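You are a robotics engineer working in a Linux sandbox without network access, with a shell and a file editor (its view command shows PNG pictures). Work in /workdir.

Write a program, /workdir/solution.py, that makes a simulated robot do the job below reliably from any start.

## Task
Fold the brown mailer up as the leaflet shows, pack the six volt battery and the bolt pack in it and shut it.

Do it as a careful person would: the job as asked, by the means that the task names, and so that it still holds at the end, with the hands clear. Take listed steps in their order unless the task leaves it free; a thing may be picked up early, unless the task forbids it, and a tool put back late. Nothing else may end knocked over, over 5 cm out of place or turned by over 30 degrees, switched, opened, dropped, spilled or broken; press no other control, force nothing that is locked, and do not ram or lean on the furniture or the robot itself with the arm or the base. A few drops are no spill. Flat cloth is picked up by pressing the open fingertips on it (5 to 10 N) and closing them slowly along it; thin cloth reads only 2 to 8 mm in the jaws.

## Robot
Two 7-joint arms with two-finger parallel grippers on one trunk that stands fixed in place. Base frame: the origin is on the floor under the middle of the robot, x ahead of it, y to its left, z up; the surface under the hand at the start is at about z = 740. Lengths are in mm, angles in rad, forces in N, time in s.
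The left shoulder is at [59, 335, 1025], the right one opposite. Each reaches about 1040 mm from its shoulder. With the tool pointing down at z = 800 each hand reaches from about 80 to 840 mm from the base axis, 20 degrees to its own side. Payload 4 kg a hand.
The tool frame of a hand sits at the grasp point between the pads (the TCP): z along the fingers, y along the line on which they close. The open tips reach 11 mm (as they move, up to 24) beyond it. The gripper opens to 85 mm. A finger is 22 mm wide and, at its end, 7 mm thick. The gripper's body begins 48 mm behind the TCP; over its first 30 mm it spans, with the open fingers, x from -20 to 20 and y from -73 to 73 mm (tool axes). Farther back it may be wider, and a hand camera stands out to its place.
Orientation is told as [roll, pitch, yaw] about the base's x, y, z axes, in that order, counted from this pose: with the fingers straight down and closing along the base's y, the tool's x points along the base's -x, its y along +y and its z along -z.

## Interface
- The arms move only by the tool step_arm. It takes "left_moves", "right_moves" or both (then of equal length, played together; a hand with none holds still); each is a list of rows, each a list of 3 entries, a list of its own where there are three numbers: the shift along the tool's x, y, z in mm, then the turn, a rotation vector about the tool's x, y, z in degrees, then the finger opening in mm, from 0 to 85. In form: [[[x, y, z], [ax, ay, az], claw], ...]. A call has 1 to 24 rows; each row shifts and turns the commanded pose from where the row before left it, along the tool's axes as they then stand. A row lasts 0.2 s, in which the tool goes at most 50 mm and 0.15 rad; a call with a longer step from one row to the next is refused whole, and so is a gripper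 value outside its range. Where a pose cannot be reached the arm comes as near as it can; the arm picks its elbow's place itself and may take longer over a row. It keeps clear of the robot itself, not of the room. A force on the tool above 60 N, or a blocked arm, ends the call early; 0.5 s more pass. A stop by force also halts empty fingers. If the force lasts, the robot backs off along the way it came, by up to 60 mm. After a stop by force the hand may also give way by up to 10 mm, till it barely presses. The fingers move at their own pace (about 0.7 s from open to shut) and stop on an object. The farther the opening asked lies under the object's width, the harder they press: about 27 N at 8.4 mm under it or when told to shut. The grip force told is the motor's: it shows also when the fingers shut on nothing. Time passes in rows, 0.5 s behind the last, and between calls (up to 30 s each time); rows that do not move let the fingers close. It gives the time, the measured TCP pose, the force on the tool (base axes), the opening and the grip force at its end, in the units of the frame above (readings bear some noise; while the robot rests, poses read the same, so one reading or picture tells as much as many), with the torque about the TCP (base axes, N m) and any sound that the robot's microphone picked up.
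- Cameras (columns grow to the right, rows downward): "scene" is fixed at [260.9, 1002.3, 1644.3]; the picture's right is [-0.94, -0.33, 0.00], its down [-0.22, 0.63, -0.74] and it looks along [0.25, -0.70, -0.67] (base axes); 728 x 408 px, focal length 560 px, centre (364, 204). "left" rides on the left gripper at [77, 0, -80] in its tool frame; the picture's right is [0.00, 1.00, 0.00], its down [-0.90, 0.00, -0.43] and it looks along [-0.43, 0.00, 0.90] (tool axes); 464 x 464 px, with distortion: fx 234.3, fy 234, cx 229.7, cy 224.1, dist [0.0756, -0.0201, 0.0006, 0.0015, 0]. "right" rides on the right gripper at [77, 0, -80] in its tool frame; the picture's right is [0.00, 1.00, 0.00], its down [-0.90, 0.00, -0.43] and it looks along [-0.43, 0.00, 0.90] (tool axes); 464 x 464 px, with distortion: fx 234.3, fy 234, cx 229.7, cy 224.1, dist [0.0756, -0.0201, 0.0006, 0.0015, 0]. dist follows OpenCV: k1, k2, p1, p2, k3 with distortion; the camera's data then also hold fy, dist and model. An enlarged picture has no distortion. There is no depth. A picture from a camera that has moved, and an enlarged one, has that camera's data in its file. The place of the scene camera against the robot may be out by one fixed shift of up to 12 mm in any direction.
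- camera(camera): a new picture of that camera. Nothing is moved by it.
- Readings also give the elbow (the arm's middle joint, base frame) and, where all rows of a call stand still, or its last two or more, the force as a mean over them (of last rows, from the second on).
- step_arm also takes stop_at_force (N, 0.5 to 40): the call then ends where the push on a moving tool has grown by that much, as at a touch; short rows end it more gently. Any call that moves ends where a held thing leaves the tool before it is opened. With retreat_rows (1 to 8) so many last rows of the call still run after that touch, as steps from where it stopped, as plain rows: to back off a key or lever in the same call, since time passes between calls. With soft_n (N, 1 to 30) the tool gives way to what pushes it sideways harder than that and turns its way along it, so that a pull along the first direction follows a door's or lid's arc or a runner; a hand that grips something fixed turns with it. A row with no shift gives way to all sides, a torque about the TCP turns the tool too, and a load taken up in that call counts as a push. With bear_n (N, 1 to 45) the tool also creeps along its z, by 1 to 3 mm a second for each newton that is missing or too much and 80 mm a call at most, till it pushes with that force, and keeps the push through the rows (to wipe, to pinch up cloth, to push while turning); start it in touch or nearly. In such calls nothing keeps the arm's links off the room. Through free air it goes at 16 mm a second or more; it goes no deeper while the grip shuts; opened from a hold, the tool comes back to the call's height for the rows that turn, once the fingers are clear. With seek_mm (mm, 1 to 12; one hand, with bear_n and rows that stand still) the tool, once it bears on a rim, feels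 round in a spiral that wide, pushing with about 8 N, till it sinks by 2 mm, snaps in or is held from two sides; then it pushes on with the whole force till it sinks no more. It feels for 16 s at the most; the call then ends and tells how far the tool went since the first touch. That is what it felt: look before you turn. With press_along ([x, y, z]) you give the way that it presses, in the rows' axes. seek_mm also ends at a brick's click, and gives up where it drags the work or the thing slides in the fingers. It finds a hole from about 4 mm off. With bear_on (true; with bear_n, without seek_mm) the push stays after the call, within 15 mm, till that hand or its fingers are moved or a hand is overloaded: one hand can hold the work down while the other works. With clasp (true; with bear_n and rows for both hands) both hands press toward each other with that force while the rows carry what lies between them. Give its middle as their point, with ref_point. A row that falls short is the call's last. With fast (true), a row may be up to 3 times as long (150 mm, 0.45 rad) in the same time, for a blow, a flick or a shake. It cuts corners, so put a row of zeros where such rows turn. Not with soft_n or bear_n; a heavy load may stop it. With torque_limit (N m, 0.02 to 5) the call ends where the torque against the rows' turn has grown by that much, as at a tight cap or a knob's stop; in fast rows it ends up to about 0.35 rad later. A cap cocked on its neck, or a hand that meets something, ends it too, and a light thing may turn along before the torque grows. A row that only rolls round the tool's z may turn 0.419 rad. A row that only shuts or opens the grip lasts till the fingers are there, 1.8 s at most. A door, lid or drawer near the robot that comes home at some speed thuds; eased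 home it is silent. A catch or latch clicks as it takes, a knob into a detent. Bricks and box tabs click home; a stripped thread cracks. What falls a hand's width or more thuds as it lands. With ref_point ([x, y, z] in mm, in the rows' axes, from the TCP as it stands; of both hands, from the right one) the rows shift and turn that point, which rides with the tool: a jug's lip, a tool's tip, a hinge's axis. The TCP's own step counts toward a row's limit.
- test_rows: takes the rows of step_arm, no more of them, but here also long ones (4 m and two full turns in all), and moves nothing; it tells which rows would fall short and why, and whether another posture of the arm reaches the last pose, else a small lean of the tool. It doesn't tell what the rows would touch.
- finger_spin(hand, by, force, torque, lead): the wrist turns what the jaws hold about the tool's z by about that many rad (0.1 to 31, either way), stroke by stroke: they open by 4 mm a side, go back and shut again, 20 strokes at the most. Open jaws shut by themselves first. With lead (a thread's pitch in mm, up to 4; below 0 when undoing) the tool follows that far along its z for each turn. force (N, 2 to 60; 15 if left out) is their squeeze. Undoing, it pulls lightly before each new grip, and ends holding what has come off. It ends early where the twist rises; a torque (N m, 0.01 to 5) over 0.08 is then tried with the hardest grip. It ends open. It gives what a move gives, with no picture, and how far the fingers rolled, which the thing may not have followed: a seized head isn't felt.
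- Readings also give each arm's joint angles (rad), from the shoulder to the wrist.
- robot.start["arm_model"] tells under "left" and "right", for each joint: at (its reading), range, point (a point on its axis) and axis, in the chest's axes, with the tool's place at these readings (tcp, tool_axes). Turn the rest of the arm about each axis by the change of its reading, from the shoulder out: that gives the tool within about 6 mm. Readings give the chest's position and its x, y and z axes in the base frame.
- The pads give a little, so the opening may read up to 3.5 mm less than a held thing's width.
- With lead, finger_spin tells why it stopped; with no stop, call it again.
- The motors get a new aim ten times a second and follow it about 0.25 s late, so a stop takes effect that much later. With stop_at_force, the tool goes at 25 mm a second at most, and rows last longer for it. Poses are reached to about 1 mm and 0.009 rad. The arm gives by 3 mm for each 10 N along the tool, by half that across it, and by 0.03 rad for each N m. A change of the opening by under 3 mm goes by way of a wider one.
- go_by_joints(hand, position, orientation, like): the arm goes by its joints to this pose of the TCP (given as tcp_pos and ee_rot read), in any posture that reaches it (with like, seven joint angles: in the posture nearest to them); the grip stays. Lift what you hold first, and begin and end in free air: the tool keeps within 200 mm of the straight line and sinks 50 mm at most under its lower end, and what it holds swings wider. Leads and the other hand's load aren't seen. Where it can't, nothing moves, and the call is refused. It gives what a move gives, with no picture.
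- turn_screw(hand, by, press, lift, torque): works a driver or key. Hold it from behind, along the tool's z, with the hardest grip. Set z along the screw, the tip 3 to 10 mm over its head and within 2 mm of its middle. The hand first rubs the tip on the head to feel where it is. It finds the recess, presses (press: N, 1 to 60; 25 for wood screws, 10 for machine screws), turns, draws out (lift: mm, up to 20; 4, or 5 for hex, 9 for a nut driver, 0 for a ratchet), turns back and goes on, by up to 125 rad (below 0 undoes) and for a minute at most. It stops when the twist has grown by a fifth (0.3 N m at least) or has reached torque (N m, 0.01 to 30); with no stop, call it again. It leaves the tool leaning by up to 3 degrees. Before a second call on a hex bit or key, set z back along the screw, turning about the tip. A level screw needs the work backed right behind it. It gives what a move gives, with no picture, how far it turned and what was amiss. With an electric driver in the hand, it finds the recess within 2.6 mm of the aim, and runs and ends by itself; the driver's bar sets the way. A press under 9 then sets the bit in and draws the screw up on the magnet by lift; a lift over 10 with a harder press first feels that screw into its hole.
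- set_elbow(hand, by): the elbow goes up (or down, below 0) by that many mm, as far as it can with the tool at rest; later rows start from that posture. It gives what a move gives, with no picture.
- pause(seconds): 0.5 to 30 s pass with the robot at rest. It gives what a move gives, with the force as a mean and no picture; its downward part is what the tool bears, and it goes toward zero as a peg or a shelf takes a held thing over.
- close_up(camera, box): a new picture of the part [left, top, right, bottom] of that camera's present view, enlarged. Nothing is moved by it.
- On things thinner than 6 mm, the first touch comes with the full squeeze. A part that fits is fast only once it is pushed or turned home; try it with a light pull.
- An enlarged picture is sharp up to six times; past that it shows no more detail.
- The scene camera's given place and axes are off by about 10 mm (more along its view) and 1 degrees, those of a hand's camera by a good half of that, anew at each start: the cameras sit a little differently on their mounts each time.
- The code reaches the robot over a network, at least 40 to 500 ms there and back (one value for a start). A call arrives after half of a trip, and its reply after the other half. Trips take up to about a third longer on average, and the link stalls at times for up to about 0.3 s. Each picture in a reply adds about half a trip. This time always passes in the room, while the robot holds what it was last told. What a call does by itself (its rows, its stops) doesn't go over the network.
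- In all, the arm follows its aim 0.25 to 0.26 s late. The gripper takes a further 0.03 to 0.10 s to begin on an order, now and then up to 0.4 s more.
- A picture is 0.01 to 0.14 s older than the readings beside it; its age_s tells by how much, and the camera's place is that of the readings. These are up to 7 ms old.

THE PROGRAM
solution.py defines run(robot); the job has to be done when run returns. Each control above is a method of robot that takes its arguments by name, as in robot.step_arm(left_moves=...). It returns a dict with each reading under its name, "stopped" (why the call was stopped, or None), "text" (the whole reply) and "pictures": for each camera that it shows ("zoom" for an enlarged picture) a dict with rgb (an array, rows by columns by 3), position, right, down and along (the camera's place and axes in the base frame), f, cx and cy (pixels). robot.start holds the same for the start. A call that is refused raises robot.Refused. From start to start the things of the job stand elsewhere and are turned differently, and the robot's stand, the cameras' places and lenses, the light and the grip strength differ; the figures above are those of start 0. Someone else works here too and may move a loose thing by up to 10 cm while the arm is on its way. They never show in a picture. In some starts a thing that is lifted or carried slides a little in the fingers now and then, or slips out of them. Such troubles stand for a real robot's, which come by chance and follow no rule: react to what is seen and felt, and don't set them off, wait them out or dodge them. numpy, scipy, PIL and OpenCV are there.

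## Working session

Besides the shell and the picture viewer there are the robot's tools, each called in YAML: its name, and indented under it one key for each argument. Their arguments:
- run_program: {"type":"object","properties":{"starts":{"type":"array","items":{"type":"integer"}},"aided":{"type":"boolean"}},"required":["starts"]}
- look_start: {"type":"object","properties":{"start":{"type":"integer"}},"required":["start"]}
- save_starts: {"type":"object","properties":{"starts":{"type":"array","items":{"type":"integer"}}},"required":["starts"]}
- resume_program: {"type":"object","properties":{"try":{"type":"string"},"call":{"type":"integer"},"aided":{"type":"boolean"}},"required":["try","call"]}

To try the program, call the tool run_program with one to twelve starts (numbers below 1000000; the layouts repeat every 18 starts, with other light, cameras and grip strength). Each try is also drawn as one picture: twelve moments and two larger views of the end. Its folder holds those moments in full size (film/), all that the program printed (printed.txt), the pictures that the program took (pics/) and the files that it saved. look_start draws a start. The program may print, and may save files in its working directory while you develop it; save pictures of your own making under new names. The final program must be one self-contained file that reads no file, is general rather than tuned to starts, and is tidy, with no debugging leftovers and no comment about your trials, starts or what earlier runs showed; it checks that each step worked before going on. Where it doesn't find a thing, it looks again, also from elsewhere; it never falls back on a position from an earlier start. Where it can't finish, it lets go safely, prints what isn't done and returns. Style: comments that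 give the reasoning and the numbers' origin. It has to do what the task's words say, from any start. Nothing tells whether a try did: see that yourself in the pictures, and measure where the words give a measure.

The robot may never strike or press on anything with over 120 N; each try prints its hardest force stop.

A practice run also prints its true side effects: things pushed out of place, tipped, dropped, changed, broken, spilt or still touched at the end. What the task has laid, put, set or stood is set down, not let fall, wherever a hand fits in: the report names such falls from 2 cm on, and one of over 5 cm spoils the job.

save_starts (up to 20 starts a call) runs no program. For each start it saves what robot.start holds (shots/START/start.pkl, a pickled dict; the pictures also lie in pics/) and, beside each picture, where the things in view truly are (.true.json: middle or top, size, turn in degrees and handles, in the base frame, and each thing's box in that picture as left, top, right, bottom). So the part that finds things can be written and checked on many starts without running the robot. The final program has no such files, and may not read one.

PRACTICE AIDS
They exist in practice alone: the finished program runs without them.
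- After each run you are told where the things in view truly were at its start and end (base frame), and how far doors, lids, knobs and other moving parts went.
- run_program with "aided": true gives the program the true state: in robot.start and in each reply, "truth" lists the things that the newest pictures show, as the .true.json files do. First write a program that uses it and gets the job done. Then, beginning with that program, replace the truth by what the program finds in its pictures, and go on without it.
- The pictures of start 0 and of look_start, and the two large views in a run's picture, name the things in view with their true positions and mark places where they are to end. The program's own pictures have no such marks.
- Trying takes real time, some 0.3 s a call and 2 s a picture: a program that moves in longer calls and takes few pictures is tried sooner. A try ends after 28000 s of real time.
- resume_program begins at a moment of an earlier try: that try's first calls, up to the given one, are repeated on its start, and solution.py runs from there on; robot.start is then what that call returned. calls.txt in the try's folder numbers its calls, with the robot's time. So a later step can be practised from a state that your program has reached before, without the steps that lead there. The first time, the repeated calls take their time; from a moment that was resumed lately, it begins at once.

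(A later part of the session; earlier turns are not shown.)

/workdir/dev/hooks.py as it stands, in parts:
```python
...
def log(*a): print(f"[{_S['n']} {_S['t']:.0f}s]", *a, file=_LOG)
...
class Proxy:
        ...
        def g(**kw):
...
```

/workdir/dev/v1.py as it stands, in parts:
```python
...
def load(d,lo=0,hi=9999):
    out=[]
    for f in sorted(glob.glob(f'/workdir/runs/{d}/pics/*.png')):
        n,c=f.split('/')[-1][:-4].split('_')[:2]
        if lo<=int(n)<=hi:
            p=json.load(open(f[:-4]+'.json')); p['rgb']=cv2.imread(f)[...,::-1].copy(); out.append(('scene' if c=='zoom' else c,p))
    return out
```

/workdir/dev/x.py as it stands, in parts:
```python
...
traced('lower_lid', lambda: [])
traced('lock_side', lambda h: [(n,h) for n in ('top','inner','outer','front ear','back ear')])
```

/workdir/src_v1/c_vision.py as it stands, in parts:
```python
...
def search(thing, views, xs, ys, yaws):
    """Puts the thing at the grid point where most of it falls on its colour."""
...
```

```bash
cd /workdir; for s in 0 7; do echo "### $s"; sed -n '/=== 7/,/=== 9/p' runs/040_start$s/log.txt | grep -E "lock_side|FAILED|TEXT|===|bear .*\|T|grip .*\|T" | sed -E 's/ +/ /g; s/lock_side/ls/; s/\[[0-9]+ [0-9]+s\]//; s/ (l|r)(w|fe|be)=[0-9/-]+ (l|r)(w|fe|be)=[0-9/-]+ (l|r)(w|fe|be)=[0-9/-]+.*//' | cut -c1-150 | head -52; done
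```

```text
### 0
 === 7 locking the left side
 . ls l F[-0.2 -0.1 0.1] g70.4 tip[-161. -0.3 63.9] |T lt=43 li=2 lo=48 lfe=93 lbe=94 [475.2 -1. -90.1] t0
 look ls mf0.001 c0.5 [475.5 -0.8 -90.2] err[ 0.3 0.2 -0.1] tilt0 F=90/90 B=85/85 lfe=92/93 lbe=96/94 lo=50/48 lt=40/43 rfe=91/94 rbe=96/94
 . ls l F[-0.4 -0.2 0.1] g70.4 tip[-76.1 0.7 64.3] |T lt=56 li=3 lo=89 lfe=93 lbe=94 [475.2 -1. -90.1] t0
 . bear r F[-4.7 -2.7 27.4] g3.2 tip[ 54.1 -54.1 32.8] |T lt=56 li=3 lo=89 lfe=93 lbe=94 [475.2 -1. -90.1] t0
 . ls l F[-1. -0.3 2.6] g32.4 tip[-78.7 0.1 28.8] |T lt=96 li=52 lo=89 lfe=92 lbe=91 [475.8 -1. -90.1] t0
 . ls l F[ 0. -1.2 1. ] g26.2 tip[-82.3 -0.4 18.2] |T lt=97 li=64 lo=89 lfe=89 lbe=90 [475.8 -1. -90.1] t0
 . ls l F[ 0.3 -5.4 0.7] g24.9 tip[-82.9 -0.7 18.9] |T lt=94 li=69 lo=89 lfe=89 lbe=90 [475.8 -0.8 -90.1] t0
 . ls l F[-0.4 -3.4 -5. ] g19.6 tip[-85.7 -0.7 21.8] |T lt=81 li=87 lo=89 lfe=90 lbe=90 [476. -0.2 -90. ] t2
 . ls l F[ 0. -1.5 -4.7] g14.6 tip[-88.6 -0.3 28. ] |T lt=73 li=100 lo=89 lfe=90 lbe=90 [476.2 0. -90.1] t2
 . ls l F[ 0. -1.8 -5.2] g11.4 tip[-90.2 -0.1 30.9] |T lt=69 li=108 lo=90 lfe=90 lbe=90 [476.2 0. -90.1] t2
 . ls l F[ 0.9 0.7 -7.2] g9.2 tip[-90.6 0.3 33.1] |T lt=69 li=111 lo=90 lfe=90 lbe=90 [476.8 0. -90.3] t2
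 . ls l F[ 0.2 0.4 -8.1] g9.7 tip[-90.4 -0.2 34.7] |T lt=69 li=111 lo=90 lfe=90 lbe=90 [476.4 0. -90.1] t2
 . ls l F[-2.4 5.6 15.3] g9.3 tip[-91.1 1.8 27.6] |T lt=69 li=111 lo=90 lfe=90 lbe=90 [476.8 0. -90.4] t0
 . grip l F[-0.2 0.5 -0.7] g40.4 tip[-90.7 2.7 29.4] |T lt=69 li=110 lo=90 lfe=90 lbe=90 [476.8 0. -90.4] t0
 . ls l F[-1.1 0.6 -0.1] g40.4 tip[-90.4 -1.6 92.8] |T lt=69 li=110 lo=90 lfe=90 lbe=90 [476.7 -0.1 -90.4] t0
 . ls l F[0. 0.2 0.3] g0.1 tip[-88.9 -0.8 74.9] |T lt=69 li=110 lo=90 lfe=90 lbe=90 [477. 0. -90.] t0
 . bear l F[-4.2 2.1 20.5] g0.1 tip[-87.5 -0.2 72.3] |T lt=69 li=110 lo=90 lfe=90 lbe=90 [477. 0. -90.] t0
 FAILED locking the left side Failed('the tabs did not click home') 
 . ls l F[-0.1 0.2 0.3] g70.3 tip[-161. -1.4 63.5] |T lt=69 li=109 lo=90 lfe=90 lbe=90 [477. -4. -88.8] t0
 look ls mf0.001 c0.5 [476.9 -4.9 -88.8] err[-0.1 -0.9 0.1] tilt0 F=90/90 B=85/85 lfe=92/90 lbe=96/90 lo=90/90 lt=91/69 li=90/109 rfe=91/88 rbe=98/94
 . ls l F[ 0.4 0.5 -0.7] g70.3 tip[-76.6 0.6 64.8] |T lt=69 li=109 lo=90 lfe=90 lbe=90 [477. -4. -88.8] t0
 . bear r F[-4.6 -3.2 26.1] g3.1 tip[ 54.3 -53.9 32.5] |T lt=69 li=109 lo=90 lfe=90 lbe=90 [477. -4. -88.8] t0
 . ls l F[0.6 1.4 1.9] g34.5 tip[-78.6 0.8 30.3] |T lt=69 li=79 lo=90 lfe=90 lbe=90 [477. -4. -88.8] t0
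 . ls l F[0.8 3. 2.1] g25.4 tip[-83.2 -0.7 16.8] |T lt=76 li=88 lo=90 lfe=90 lbe=90 [477. -4. -88.8] t0
 . ls l F[ 0.6 1.9 -1.6] g21.5 tip[-85.5 -1.5 17.2] |T lt=76 li=92 lo=89 lfe=90 lbe=90 [477. -4. -88.8] t1
 STOP ls in row 1 (left hand): the held thing left the tool; the commanded pose is now the 
 . ls l F[ 0.5 1.3 -1.1] g17.9 tip[-87. -1.3 22.3] |T lt=76 li=94 lo=89 lfe=90 lbe=90 [477.2 -4. -88.9] t1
 . ls l F[-0.6 2.7 -2. ] g17.9 tip[-87. -1. 23.6] |T lt=76 li=94 lo=89 lfe=90 lbe=90 [477.4 -4. -88.9] t1
 STOP ls in row 1 (left hand): the held thing left the tool; the commanded pose is now the 
 . ls l F[-0.8 -0.1 -0.6] g14.0 tip[-90.5 0.9 29.8] |T lt=69 li=110 lo=90 lfe=90 lbe=90 [478. -4. -89.4] t1
 . ls l F[-0.7 0.1 -0.7] g14.0 tip[-88.7 -0.5 28.3] |T lt=69 li=110 lo=90 lfe=90 lbe=90 [478. -4. -89.4] t1
 . ls l F[-0.4 1.8 -3. ] g10.9 tip[-90.3 0.3 31.7] |T lt=69 li=109 lo=90 lfe=90 lbe=90 [478. -4. -89.4] t1
 . ls l F[-0.1 2.4 -3.7] g9.9 tip[-90.9 0.4 32.7] |T lt=69 li=111 lo=90 lfe=90 lbe=90 [478. -4. -89.4] t2
 . ls l F[-0.4 2.1 -6.8] g9.9 tip[-90.7 0.1 35.1] |T lt=69 li=111 lo=90 lfe=90 lbe=90 [478. -4. -89.4] t2
 . ls l F[-2.4 5.7 14.4] g9.9 tip[-90.7 2.1 30.2] |T lt=75 li=106 lo=90 lfe=90 lbe=90 [479. -4.2 -89.4] t0
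 . grip l F[-0.3 -0.2 -0.5] g40.5 tip[-90.6 1.8 31.8] |T lt=76 li=103 lo=90 lfe=90 lbe=90 [479. -4.2 -89.4] t0
 . ls l F[ 0.8 0.6 -0.5] g40.5 tip[-89.2 -0.6 90.5] |T lt=76 li=103 lo=90 lfe=90 lbe=90 [479. -4.1 -89.4] t0
 . ls l F[-0.4 -0.9 0.1] g0.0 tip[-89.5 -0.2 75.4] |T lt=76 li=103 lo=90 lfe=90 lbe=90 [479. -4. -89.4] t0
 TEXT bear heard: click, click
 . bear l F[-3.5 1.2 19.5] g0.0 tip[-88.1 0.1 70.4] |T lt=90 li=90 lo=90 lfe=90 lbe=90 [479. -3.8 -89.4] t0
 === 8 locking the right side
 . ls r F[-0.9 -0.3 0.8] g70.2 tip[160.8 0.5 65. ] |T rt=43 ri=2 ro=48 rfe=90 rbe=93 [477. -8.6 -87.3] t0
 look ls mf0.000 c0.5 [477.5 -8.3 -87.3] err[0.5 0.3 0. ] tilt0 F=90/90 B=89 lfe=92/90 lbe=96 lo=91/90 lt=90/90 li=90/91 rfe=91/90 rbe=94/93 ro=49/48 
 . ls r F[ 0.6 -0.7 0.9] g70.2 tip[76.8 -0. 64.3] |T rt=54 ri=3 ro=90 rfe=90 rbe=93 [477. -8.6 -87.3] t0
 . bear l F[-6. 3.6 27.7] g9.7 tip[-89.6 -9.5 38.1] |T rt=55 ri=3 ro=90 rfe=90 rbe=93 [477. -8.9 -87.3] t0
 STOP ls in row 12 (right hand): the held thing left the tool; the commanded pose is now th
 . ls r F[1. 1.1 1.2] g34.7 tip[78.2 -0.2 29.4] |T rt=99 ri=46 ro=90 rfe=90 rbe=93 [477. -8.9 -87.3] t0
 . ls r F[-0.4 0.8 2. ] g34.7 tip[79. -0.5 28.5] |T rt=99 ri=48 ro=90 rfe=90 rbe=92 [477. -8.9 -87.3] t0
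 . ls r F[0.1 0. 4.5] g26.9 tip[81.7 0.3 19.3] |T rt=99 ri=61 ro=90 rfe=90 rbe=92 [477. -8.8 -87.3] t0
 . ls r F[0.6 3.4 0.4] g25.2 tip[83.1 -0.1 19.9] |T rt=97 ri=65 ro=89 rfe=89 rbe=89 [477. -8.9 -87.2] t0
 . ls r F[ 0.3 3.9 -0.9] g21.1 tip[85.3 0.1 23.9] |T rt=85 ri=81 ro=89 rfe=89 rbe=89 [477.3 -9.3 -87.5] t1
### 7
 === 7 locking the left side
 . ls l F[-1.4 0.3 0.4] g70.9 tip[-163.5 -1. 65.1] |T lt=42 li=2 lo=48 lfe=94 lbe=95 [473.8 -1.2 -89.9] t0
 look ls mf0.000 c0.8 [473.1 -2.7 -89.7] err[-0.7 -1.5 0.2] tilt0 F=91/90 B=87/87 lfe=92/94 lbe=98/95 lo=48/48 lt=39/42 li=3/2 rfe=91/95 rbe=94/92
 . ls l F[-0.1 1.1 0.3] g71.2 tip[-76. 0. 64.9] |T lt=54 li=3 lo=90 lfe=94 lbe=95 [474. -1.4 -90. ] t0
 . bear r F[-3.6 -1. 27. ] g3.0 tip[ 50.3 -53.5 31.5] |T lt=54 li=3 lo=90 lfe=94 lbe=95 [474. -1.4 -90. ] t0
 . ls l F[0.3 1.8 3.6] g35.0 tip[-78.1 1.7 29.6] |T lt=99 li=46 lo=90 lfe=94 lbe=94 [474. -1.8 -90. ] t0
 STOP ls in row 1 (left hand): the held thing left the tool; the commanded pose is now the 
 . ls l F[ 0.1 -2.2 0.1] g29.1 tip[-81.6 1.5 22.4] |T lt=99 li=58 lo=90 lfe=94 lbe=93 [474. -1.6 -90. ] t0
 . ls l F[-0.2 0.9 6.8] g26.4 tip[-82.9 1.6 21.5] |T lt=98 li=62 lo=90 lfe=93 lbe=92 [474. -1.6 -90. ] t0
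 . ls l F[ 2.5 -0.7 1.2] g24.8 tip[-84.1 1.4 21.7] |T lt=98 li=64 lo=89 lfe=89 lbe=90 [474. -1.4 -90. ] t0
 . ls l F[ 0.8 0.8 -2.9] g21.2 tip[-86.4 0.2 23.9] |T lt=86 li=80 lo=89 lfe=89 lbe=89 [474. -1. -89.5] t1
 . ls l F[ 0.6 1.6 -7.2] g16.4 tip[-88.4 0.4 27.3] |T lt=75 li=96 lo=89 lfe=90 lbe=89 [474.2 -1. -89.9] t2
 . ls l F[ 0.2 0.7 -7.5] g11.8 tip[-90.3 0.5 31.2] |T lt=69 li=107 lo=90 lfe=90 lbe=90 [474.2 -1. -89.9] t2
 . ls l F[-0.2 3.2 -7.6] g9.4 tip[-91.2 1.4 32.5] |T lt=69 li=111 lo=90 lfe=90 lbe=90 [475. -1.4 -90. ] t2
 . ls l F[-0.1 2. -8.8] g9.1 tip[-90.9 0.7 34.1] |T lt=69 li=111 lo=90 lfe=90 lbe=90 [475. -1. -90.] t2
 . ls l F[-0.2 7.3 13.8] g9.6 tip[-91.5 3. 28.9] |T lt=69 li=112 lo=90 lfe=90 lbe=90 [475.2 -1.4 -90.1] t0
 . grip l F[0.3 1. 0. ] g40.7 tip[-90.9 4. 31. ] |T lt=69 li=110 lo=90 lfe=90 lbe=90 [476. -1.6 -90.6] t0
 . ls l F[-0.8 -0.1 0.5] g40.7 tip[-90.9 -3.8 90.4] |T lt=69 li=110 lo=90 lfe=90 lbe=90 [476. -1.6 -90.6] t0
 . ls l F[0.1 0.4 0.5] g0.0 tip[-89.1 -0.4 75.3] |T lt=69 li=109 lo=90 lfe=90 lbe=90 [476. -1.6 -90.6] t0
 . bear l F[-3.5 1.3 19.2] g0.0 tip[-88.6 0.1 72.2] |T lt=69 li=110 lo=90 lfe=90 lbe=90 [476. -1.6 -90.6] t0
 FAILED locking the left side Failed('the tabs did not click home') 
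 . ls l F[0.6 0.3 0.3] g70.3 tip[-161.3 1.8 64.1] |T lt=69 li=109 lo=90 lfe=90 lbe=90 [476.8 -2.4 -90.5] t0
 look ls mf0.000 c0.6 [476.7 -3.9 -90.8] err[-0.3 -1.5 -0.2] tilt0 F=90/90 B=86/87 lfe=92/90 lbe=98/90 lo=89/90 lt=90/69 li=90/109 rfe=91/94 rbe=95/92
 . ls l F[ 0. -0.2 0.3] g70.3 tip[-77.6 -1.1 63.8] |T lt=69 li=109 lo=90 lfe=90 lbe=90 [476.8 -2.4 -90.5] t0
 . bear r F[-5.3 -0.9 29.3] g3.4 tip[ 53.2 -53.6 33.9] |T lt=69 li=109 lo=90 lfe=90 lbe=90 [477. -2.2 -90.6] t0
 . ls l F[-0.8 2.1 2.1] g32.8 tip[-79.5 -0.4 29.7] |T lt=71 li=79 lo=90 lfe=90 lbe=90 [477.8 -2.6 -91. ] t0
 . ls l F[0.4 0.8 0.5] g29.7 tip[-81.9 -0.4 19.7] |T lt=75 li=85 lo=90 lfe=90 lbe=90 [477.8 -2.4 -91. ] t0
 . ls l F[-0.1 2.7 -1.1] g21.9 tip[-85. -0.1 20.1] |T lt=77 li=89 lo=90 lfe=90 lbe=90 [478. -2.8 -91.2] t0
 . ls l F[-1. 2.7 -2.8] g18.6 tip[-87.2 0.1 23. ] |T lt=76 li=93 lo=90 lfe=90 lbe=90 [478. -2.8 -91.2] t1
 . ls l F[-0.4 2.1 -4.4] g14.7 tip[-88.7 -0.3 27.9] |T lt=72 li=102 lo=90 lfe=90 lbe=90 [478. -2.4 -91.1] t2
 . ls l F[-0.4 4.1 -2.8] g9.8 tip[-91.2 0.3 31.2] |T lt=70 li=110 lo=90 lfe=90 lbe=90 [478.2 -2.6 -91.2] t2
 . ls l F[ 1.1 3.5 -3.3] g9.8 tip[-91.4 -0.2 32. ] |T lt=69 li=111 lo=90 lfe=90 lbe=90 [478.2 -2.6 -91.1] t2
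 . ls l F[ 0.7 3. -7.9] g9.1 tip[-90.9 -0.2 33.9] |T lt=69 li=111 lo=90 lfe=90 lbe=90 [478.2 -2.4 -91.1] t2
 . ls l F[-1.1 8.1 18. ] g9.6 tip[-91.3 1.3 29.5] |T lt=69 li=111 lo=90 lfe=90 lbe=90 [479. -2.6 -91.2] t0
 . grip l F[0.1 0. 0.5] g40.0 tip[-90.3 -0.1 21.5] |T lt=70 li=108 lo=90 lfe=90 lbe=90 [479. -2.6 -91.2] t0
 . ls l F[-0.1 0.4 0.5] g40.0 tip[-90.3 0.3 98.5] |T lt=70 li=108 lo=90 lfe=90 lbe=90 [479. -2.2 -91.2] t0
 . ls l F[-0.2 0.7 0.7] g0.0 tip[-88.8 -0.5 76.9] |T lt=70 li=108 lo=90 lfe=90 lbe=90 [479. -2.2 -91.2] t0
 . bear l F[-3.1 1.9 19.5] g0.0 tip[-88. -0.4 72.4] |T lt=70 li=108 lo=90 lfe=90 lbe=90 [479. -2.2 -91.2] t0
 FAILED locking the left side Failed('the tabs did not click home') 
 . ls l F[-0.3 0.4 0.1] g70.5 tip[-162.4 -1.4 65.1] |T lt=70 li=107 lo=90 lfe=90 [478.8 -3.8 -90.5] t0
 look ls mf0.000 c0.6 [478.7 -5.3 -90.7] err[-0.1 -1.3 -0.2] tilt0 F=90/90 B=86/86 lfe=92/90 lbe=98 lo=89/90 lt=90/70 li=90/107 rfe=91/90 rbe=95/92
 . ls l F[0.7 0.5 0.4] g70.5 tip[-76.7 0.5 65. ] |T lt=70 li=107 lo=90 lfe=90 [478.4 -3.8 -90.5] t0
 . bear r F[-4.8 -2.4 29.3] g3.2 tip[ 55.2 -53.5 33.9] |T lt=70 li=107 lo=90 lfe=90 [479. -3.6 -90.6] t0
 . ls l F[0.3 2.3 1.4] g34.0 tip[-80.1 -1. 28.4] |T lt=71 li=79 lo=88 lfe=90 [479.8 -3.6 -90.7] t0
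 . ls l F[0.3 2.5 2.2] g25.3 tip[-83.7 -0.7 18.4] |T lt=77 li=86 lo=90 lfe=90 [479.8 -3.6 -90.7] t0
 . ls l F[-0.6 2.3 -2.1] g21.0 tip[-86.3 -1.7 19.5] |T lt=77 li=91 lo=89 lfe=90 [479.8 -3.8 -90.7] t1
 . ls l F[-0.3 1.6 -0.2] g18.5 tip[-87.5 -0.6 24.9] |T lt=77 li=93 lo=89 lfe=90 [479.8 -4. -91.1] t1
 . ls l F[-0.6 2.9 -4.7] g15.5 tip[-88.8 -0.1 26. ] |T lt=73 li=100 lo=90 lfe=90 [480. -4. -91.2] t2
 . ls l F[ 0.6 2.5 -4.7] g11.3 tip[-90.5 -0.4 31.4] |T lt=69 li=109 lo=90 lfe=90 [480. -4. -91.2] t2
 . ls l F[-1. 4. -4.4] g9.6 tip[-91.2 0.2 32.3] |T lt=69 li=111 lo=90 lfe=90 [480.8 -4. -91.2] t2
 . ls l F[ 1.1 1.9 -8.1] g9.3 tip[-91. 0. 33.6] |T lt=69 li=111 lo=90 lfe=90 [481. -4. -91.2] t2
 . ls l F[ 0.2 7.6 17.7] g9.3 tip[-91.4 1.1 29.5] |T lt=69 li=111 lo=90 lfe=90 [481. -4. -91.2] t0
```

```bash
cd /workdir; python3 - <<'E'
import re,glob
for d in sorted(glob.glob('runs/040_*')):
    L=[l for l in open(d+'/log.txt') if '|T' in l and re.search(r'[lr]t=',l) or 'click' in l]
    cur=[]
    for i,l in enumerate(L):
        if ' bear ' in l and '|T' in l and 'g0.' in l:
            seq=[x for x in L[max(0,i-9):i+1] if '|T' in x][-8:]
            s=' '.join('%s/%s'%re.search(r'[lr]t=(\d+) [lr]i=(\d+)',x).groups() if re.search(r'[lr]t=(\d+) [lr]i=(\d+)',x) else '?' for x in seq)
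            f=re.search(r'F\[([^\]]*)\] g(\S+) tip\[([^\]]*)\]',seq[3]).groups()
            print(d[9:],re.search(r'bear (.)',l).group(1),s,f)
E
```

```text
start0 l 69/108 69/111 69/111 69/111 69/110 69/110 69/110 69/110 ('-2.4  5.6 15.3', '9.3', '-91.1   1.8  27.6')
start0 l 69/109 69/111 69/111 75/106 76/103 76/103 76/103 90/90 ('-2.4  5.7 14.4', '9.9', '-90.7   2.1  30.2')
start0 r 70/106 70/110 70/110 72/108 77/103 77/102 77/102 94/86 ('-0.6 -7.9  4.9', '9.0', '92.7  1.9 22.9')
start2 l 69/111 75/105 75/106 75/105 76/104 76/103 76/103 91/90 ('-2.8  2.8 20.4', '9.6', '-90.4   0.9  32. ')
start2 r 69/109 74/106 74/106 75/105 78/102 78/101 78/101 92/88 ('-4.6 -8.4 26.3', '9.7', '91.2 -0.1 32.1')
start3 l 80/100 80/100 80/100 80/100 80/99 80/99 80/99 94/86 ('-3.3  7.7 22.9', '9.6', '-90.9   0.5  33. ')
start3 r 70/108 70/110 69/111 80/100 80/100 80/100 80/100 92/88 ('-4.5 -3.7 14.1', '9.6', '91.6 -0.2 28.2')
start5 l 69/108 69/111 69/111 69/111 70/89 53/63 53/63 51/68 ('-0.7  3.9 12.4', '9.2', '-91.6   1.2  26.2')
start5 l 69/109 69/111 69/111 69/111 70/107 70/107 70/107 70/107 ('-1.2  2.7 16. ', '9.3', '-90.8   1.4  28.4')
start5 l 69/109 69/111 68/112 68/112 76/103 76/103 76/103 88/92 ('-1.6  4.8 17.5', '9.1', '-90.5   1.5  29.7')
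start5 r 69/110 69/111 69/111 81/100 81/98 81/98 81/98 92/88 (' -3.3 -11.3  21. ', '9.7', '92.9  0.9 28.5')
start7 l 69/107 69/111 69/111 69/112 69/110 69/110 69/109 69/110 ('-0.2  7.3 13.8', '9.6', '-91.5   3.   28.9')
start7 l 70/110 69/111 69/111 69/111 70/108 70/108 70/108 70/108 ('-1.1  8.1 18. ', '9.6', '-91.3   1.3  29.5')
start7 l 69/109 69/111 69/111 69/111 75/104 76/104 76/104 93/87 (' 0.2  7.6 17.7', '9.3', '-91.4   1.1  29.5')
start7 r 80/100 81/100 81/100 81/100 81/98 81/98 81/98 92/89 ('-7.7 -7.9 18.3', '9.7', '90.9  0.4 30.4')
```

```bash
cd /workdir; f=$(ls shots/0/*scene*.true.json shots/0/pics/*scene*.true.json 2>/dev/null | head -1); python3 - "$f" <<'E'
import json,sys
d=json.load(open(sys.argv[1])); d=d if isinstance(d,list) else d.get('things',d)
for t in d:
    if 'left inner' in t['name'] or t['name']=='brown mailer': print(t)
E
cat runs/037_start4/printed.txt | tail -5; ls runs/040_start0 | grep -v "^look" ; sed -n '/def true_frame/,/^def /p' dev/v1.py; nproc
```

```text
{'name': 'brown mailer', 'centre': [580.0, 47.0, 741.0], 'size': [186.0, 108.0, 3.0], 'yaw': 32.0, 'tilt': 0, 'foot_top_z': [740.0, 743.0], 'box': [336, 170, 422, 211]}
{'name': 'brown mailer left inner wall', 'centre': [409.0, -59.0, 741.0], 'handles': [[387.0, -73.0, 741.0]], 'moves': 'turns', 'axis': [-0.53, 0.85, 0.0], 'pivot': [437.0, -41.0, 741.0], 'now': 0.0, 'shut_open': [90.0, 0.0], 'box': [439, 163, 478, 193]}
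done
calls.txt
film
film.png
free.png
inside415.jpg
inside438.jpg
log.txt
pics
printed.txt
slip405.jpg
slip428.jpg
solution.py
def true_frame(T):
    m=T.get('brown mailer'); src=[];dst=[];ax=[]
    if m: src.append((0,0)); dst.append(m['centre'][:2])
    for n,p in PIV.items():
        t=T.get('brown mailer '+n)
        if t: src.append(p); dst.append(t['pivot'][:2]); d=unit(p); ax.append(np.arctan2(t['axis'][1],t['axis'][0])-np.arctan2(-d[0],d[1]))
    for n,p in FLAT.items():
        t=T.get('brown mailer '+n)
        if t and t['centre'][2]<743.5 and abs(t['now'])<2: src.append(p); dst.append(t['centre'][:2])
    src=np.array(src,float);dst=np.array(dst,float); a=src-src.mean(0); c=dst-dst.mean(0)
    z=((c[:,0]+1j*c[:,1])*(a[:,0]-1j*a[:,1])).sum()+sum(np.exp(1j*x) for x in ax)*100**2
    if m: z+=np.exp(1j*np.radians(m['yaw']))*55**2
    yaw=np.degrees(np.angle(z)); o=dst.mean(0)-rot(Z,yaw)[:2,:2]@src.mean(0)
    return vec(o[0],o[1],yaw)
if __name__=='__main__':
  for s in (0,4,5,7,16):
    st,P=pickle.load(open(f'runs/033_start{s}/views.pkl','rb'))
    T={t['name']:t for f in glob.glob(f'shots/{s}/pics/*.true.json') for t in json.load(open(f))['things']}
    C={n:Camera(n,vec(8,8,8,.6,.6,.6)*(2 if n=='scene' else 1)) for n in('left','right','scene')}
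    P=P+list(st.items()); t0=time.time()
    V=[View(C[n],p) for n,p in P]; m=Mailer(); t1=time.time()
    search(m,V[:2],range(300,700,16),range(-220,221,16),range(0,360,10)); t2=time.time(); s0=m.frame.xyt
    fit(m,V,{'x':30,'y':30,'yaw':20},gates=(24,16,12,10)); s1=m.frame.xyt
    sd=fit(m,V,{'x':30,'y':30,'yaw':20},C.values()); t3=time.time()
    tr=true_frame(T); print(s,tr,wrap(s0-tr),wrap(s1-tr),wrap(m.frame.xyt-tr),np.array(list(sd.values())),'misfit %.3f'%misfit(m,V),'t %.1f %.1f %.1f'%(t1-t0,t2-t1,t3-t2))
    for c in C.values(): print('   ',c.name,c.error,c.table_hue)
    its=[Thing('six volt battery','green',(97,48,24)),Thing('bolt pack','yellow',(66,40,18))]
    for it in its:
        t0=time.time(); search(it,V[:2],range(250,760,10),range(-580,580,10),range(0,180,30)); sd=fit(it,V,{'x':30,'y':30,'yaw':30}); t=T[it.name]
        print('   ',it.name,wrap(it.frame.xyt-vec(*t['centre'][:2],t['yaw']),180),np.array(list(sd.values())),'%.3f'%misfit(it,V),'t %.1f'%(time.time()-t0))
    if s==0: o=overlay(V,[p for n,p in P],[m]+its); cv2.imwrite('tmp/a.png',np.hstack([o[0],o[3]]))
def load(d,lo=0,hi=9999):
2
```

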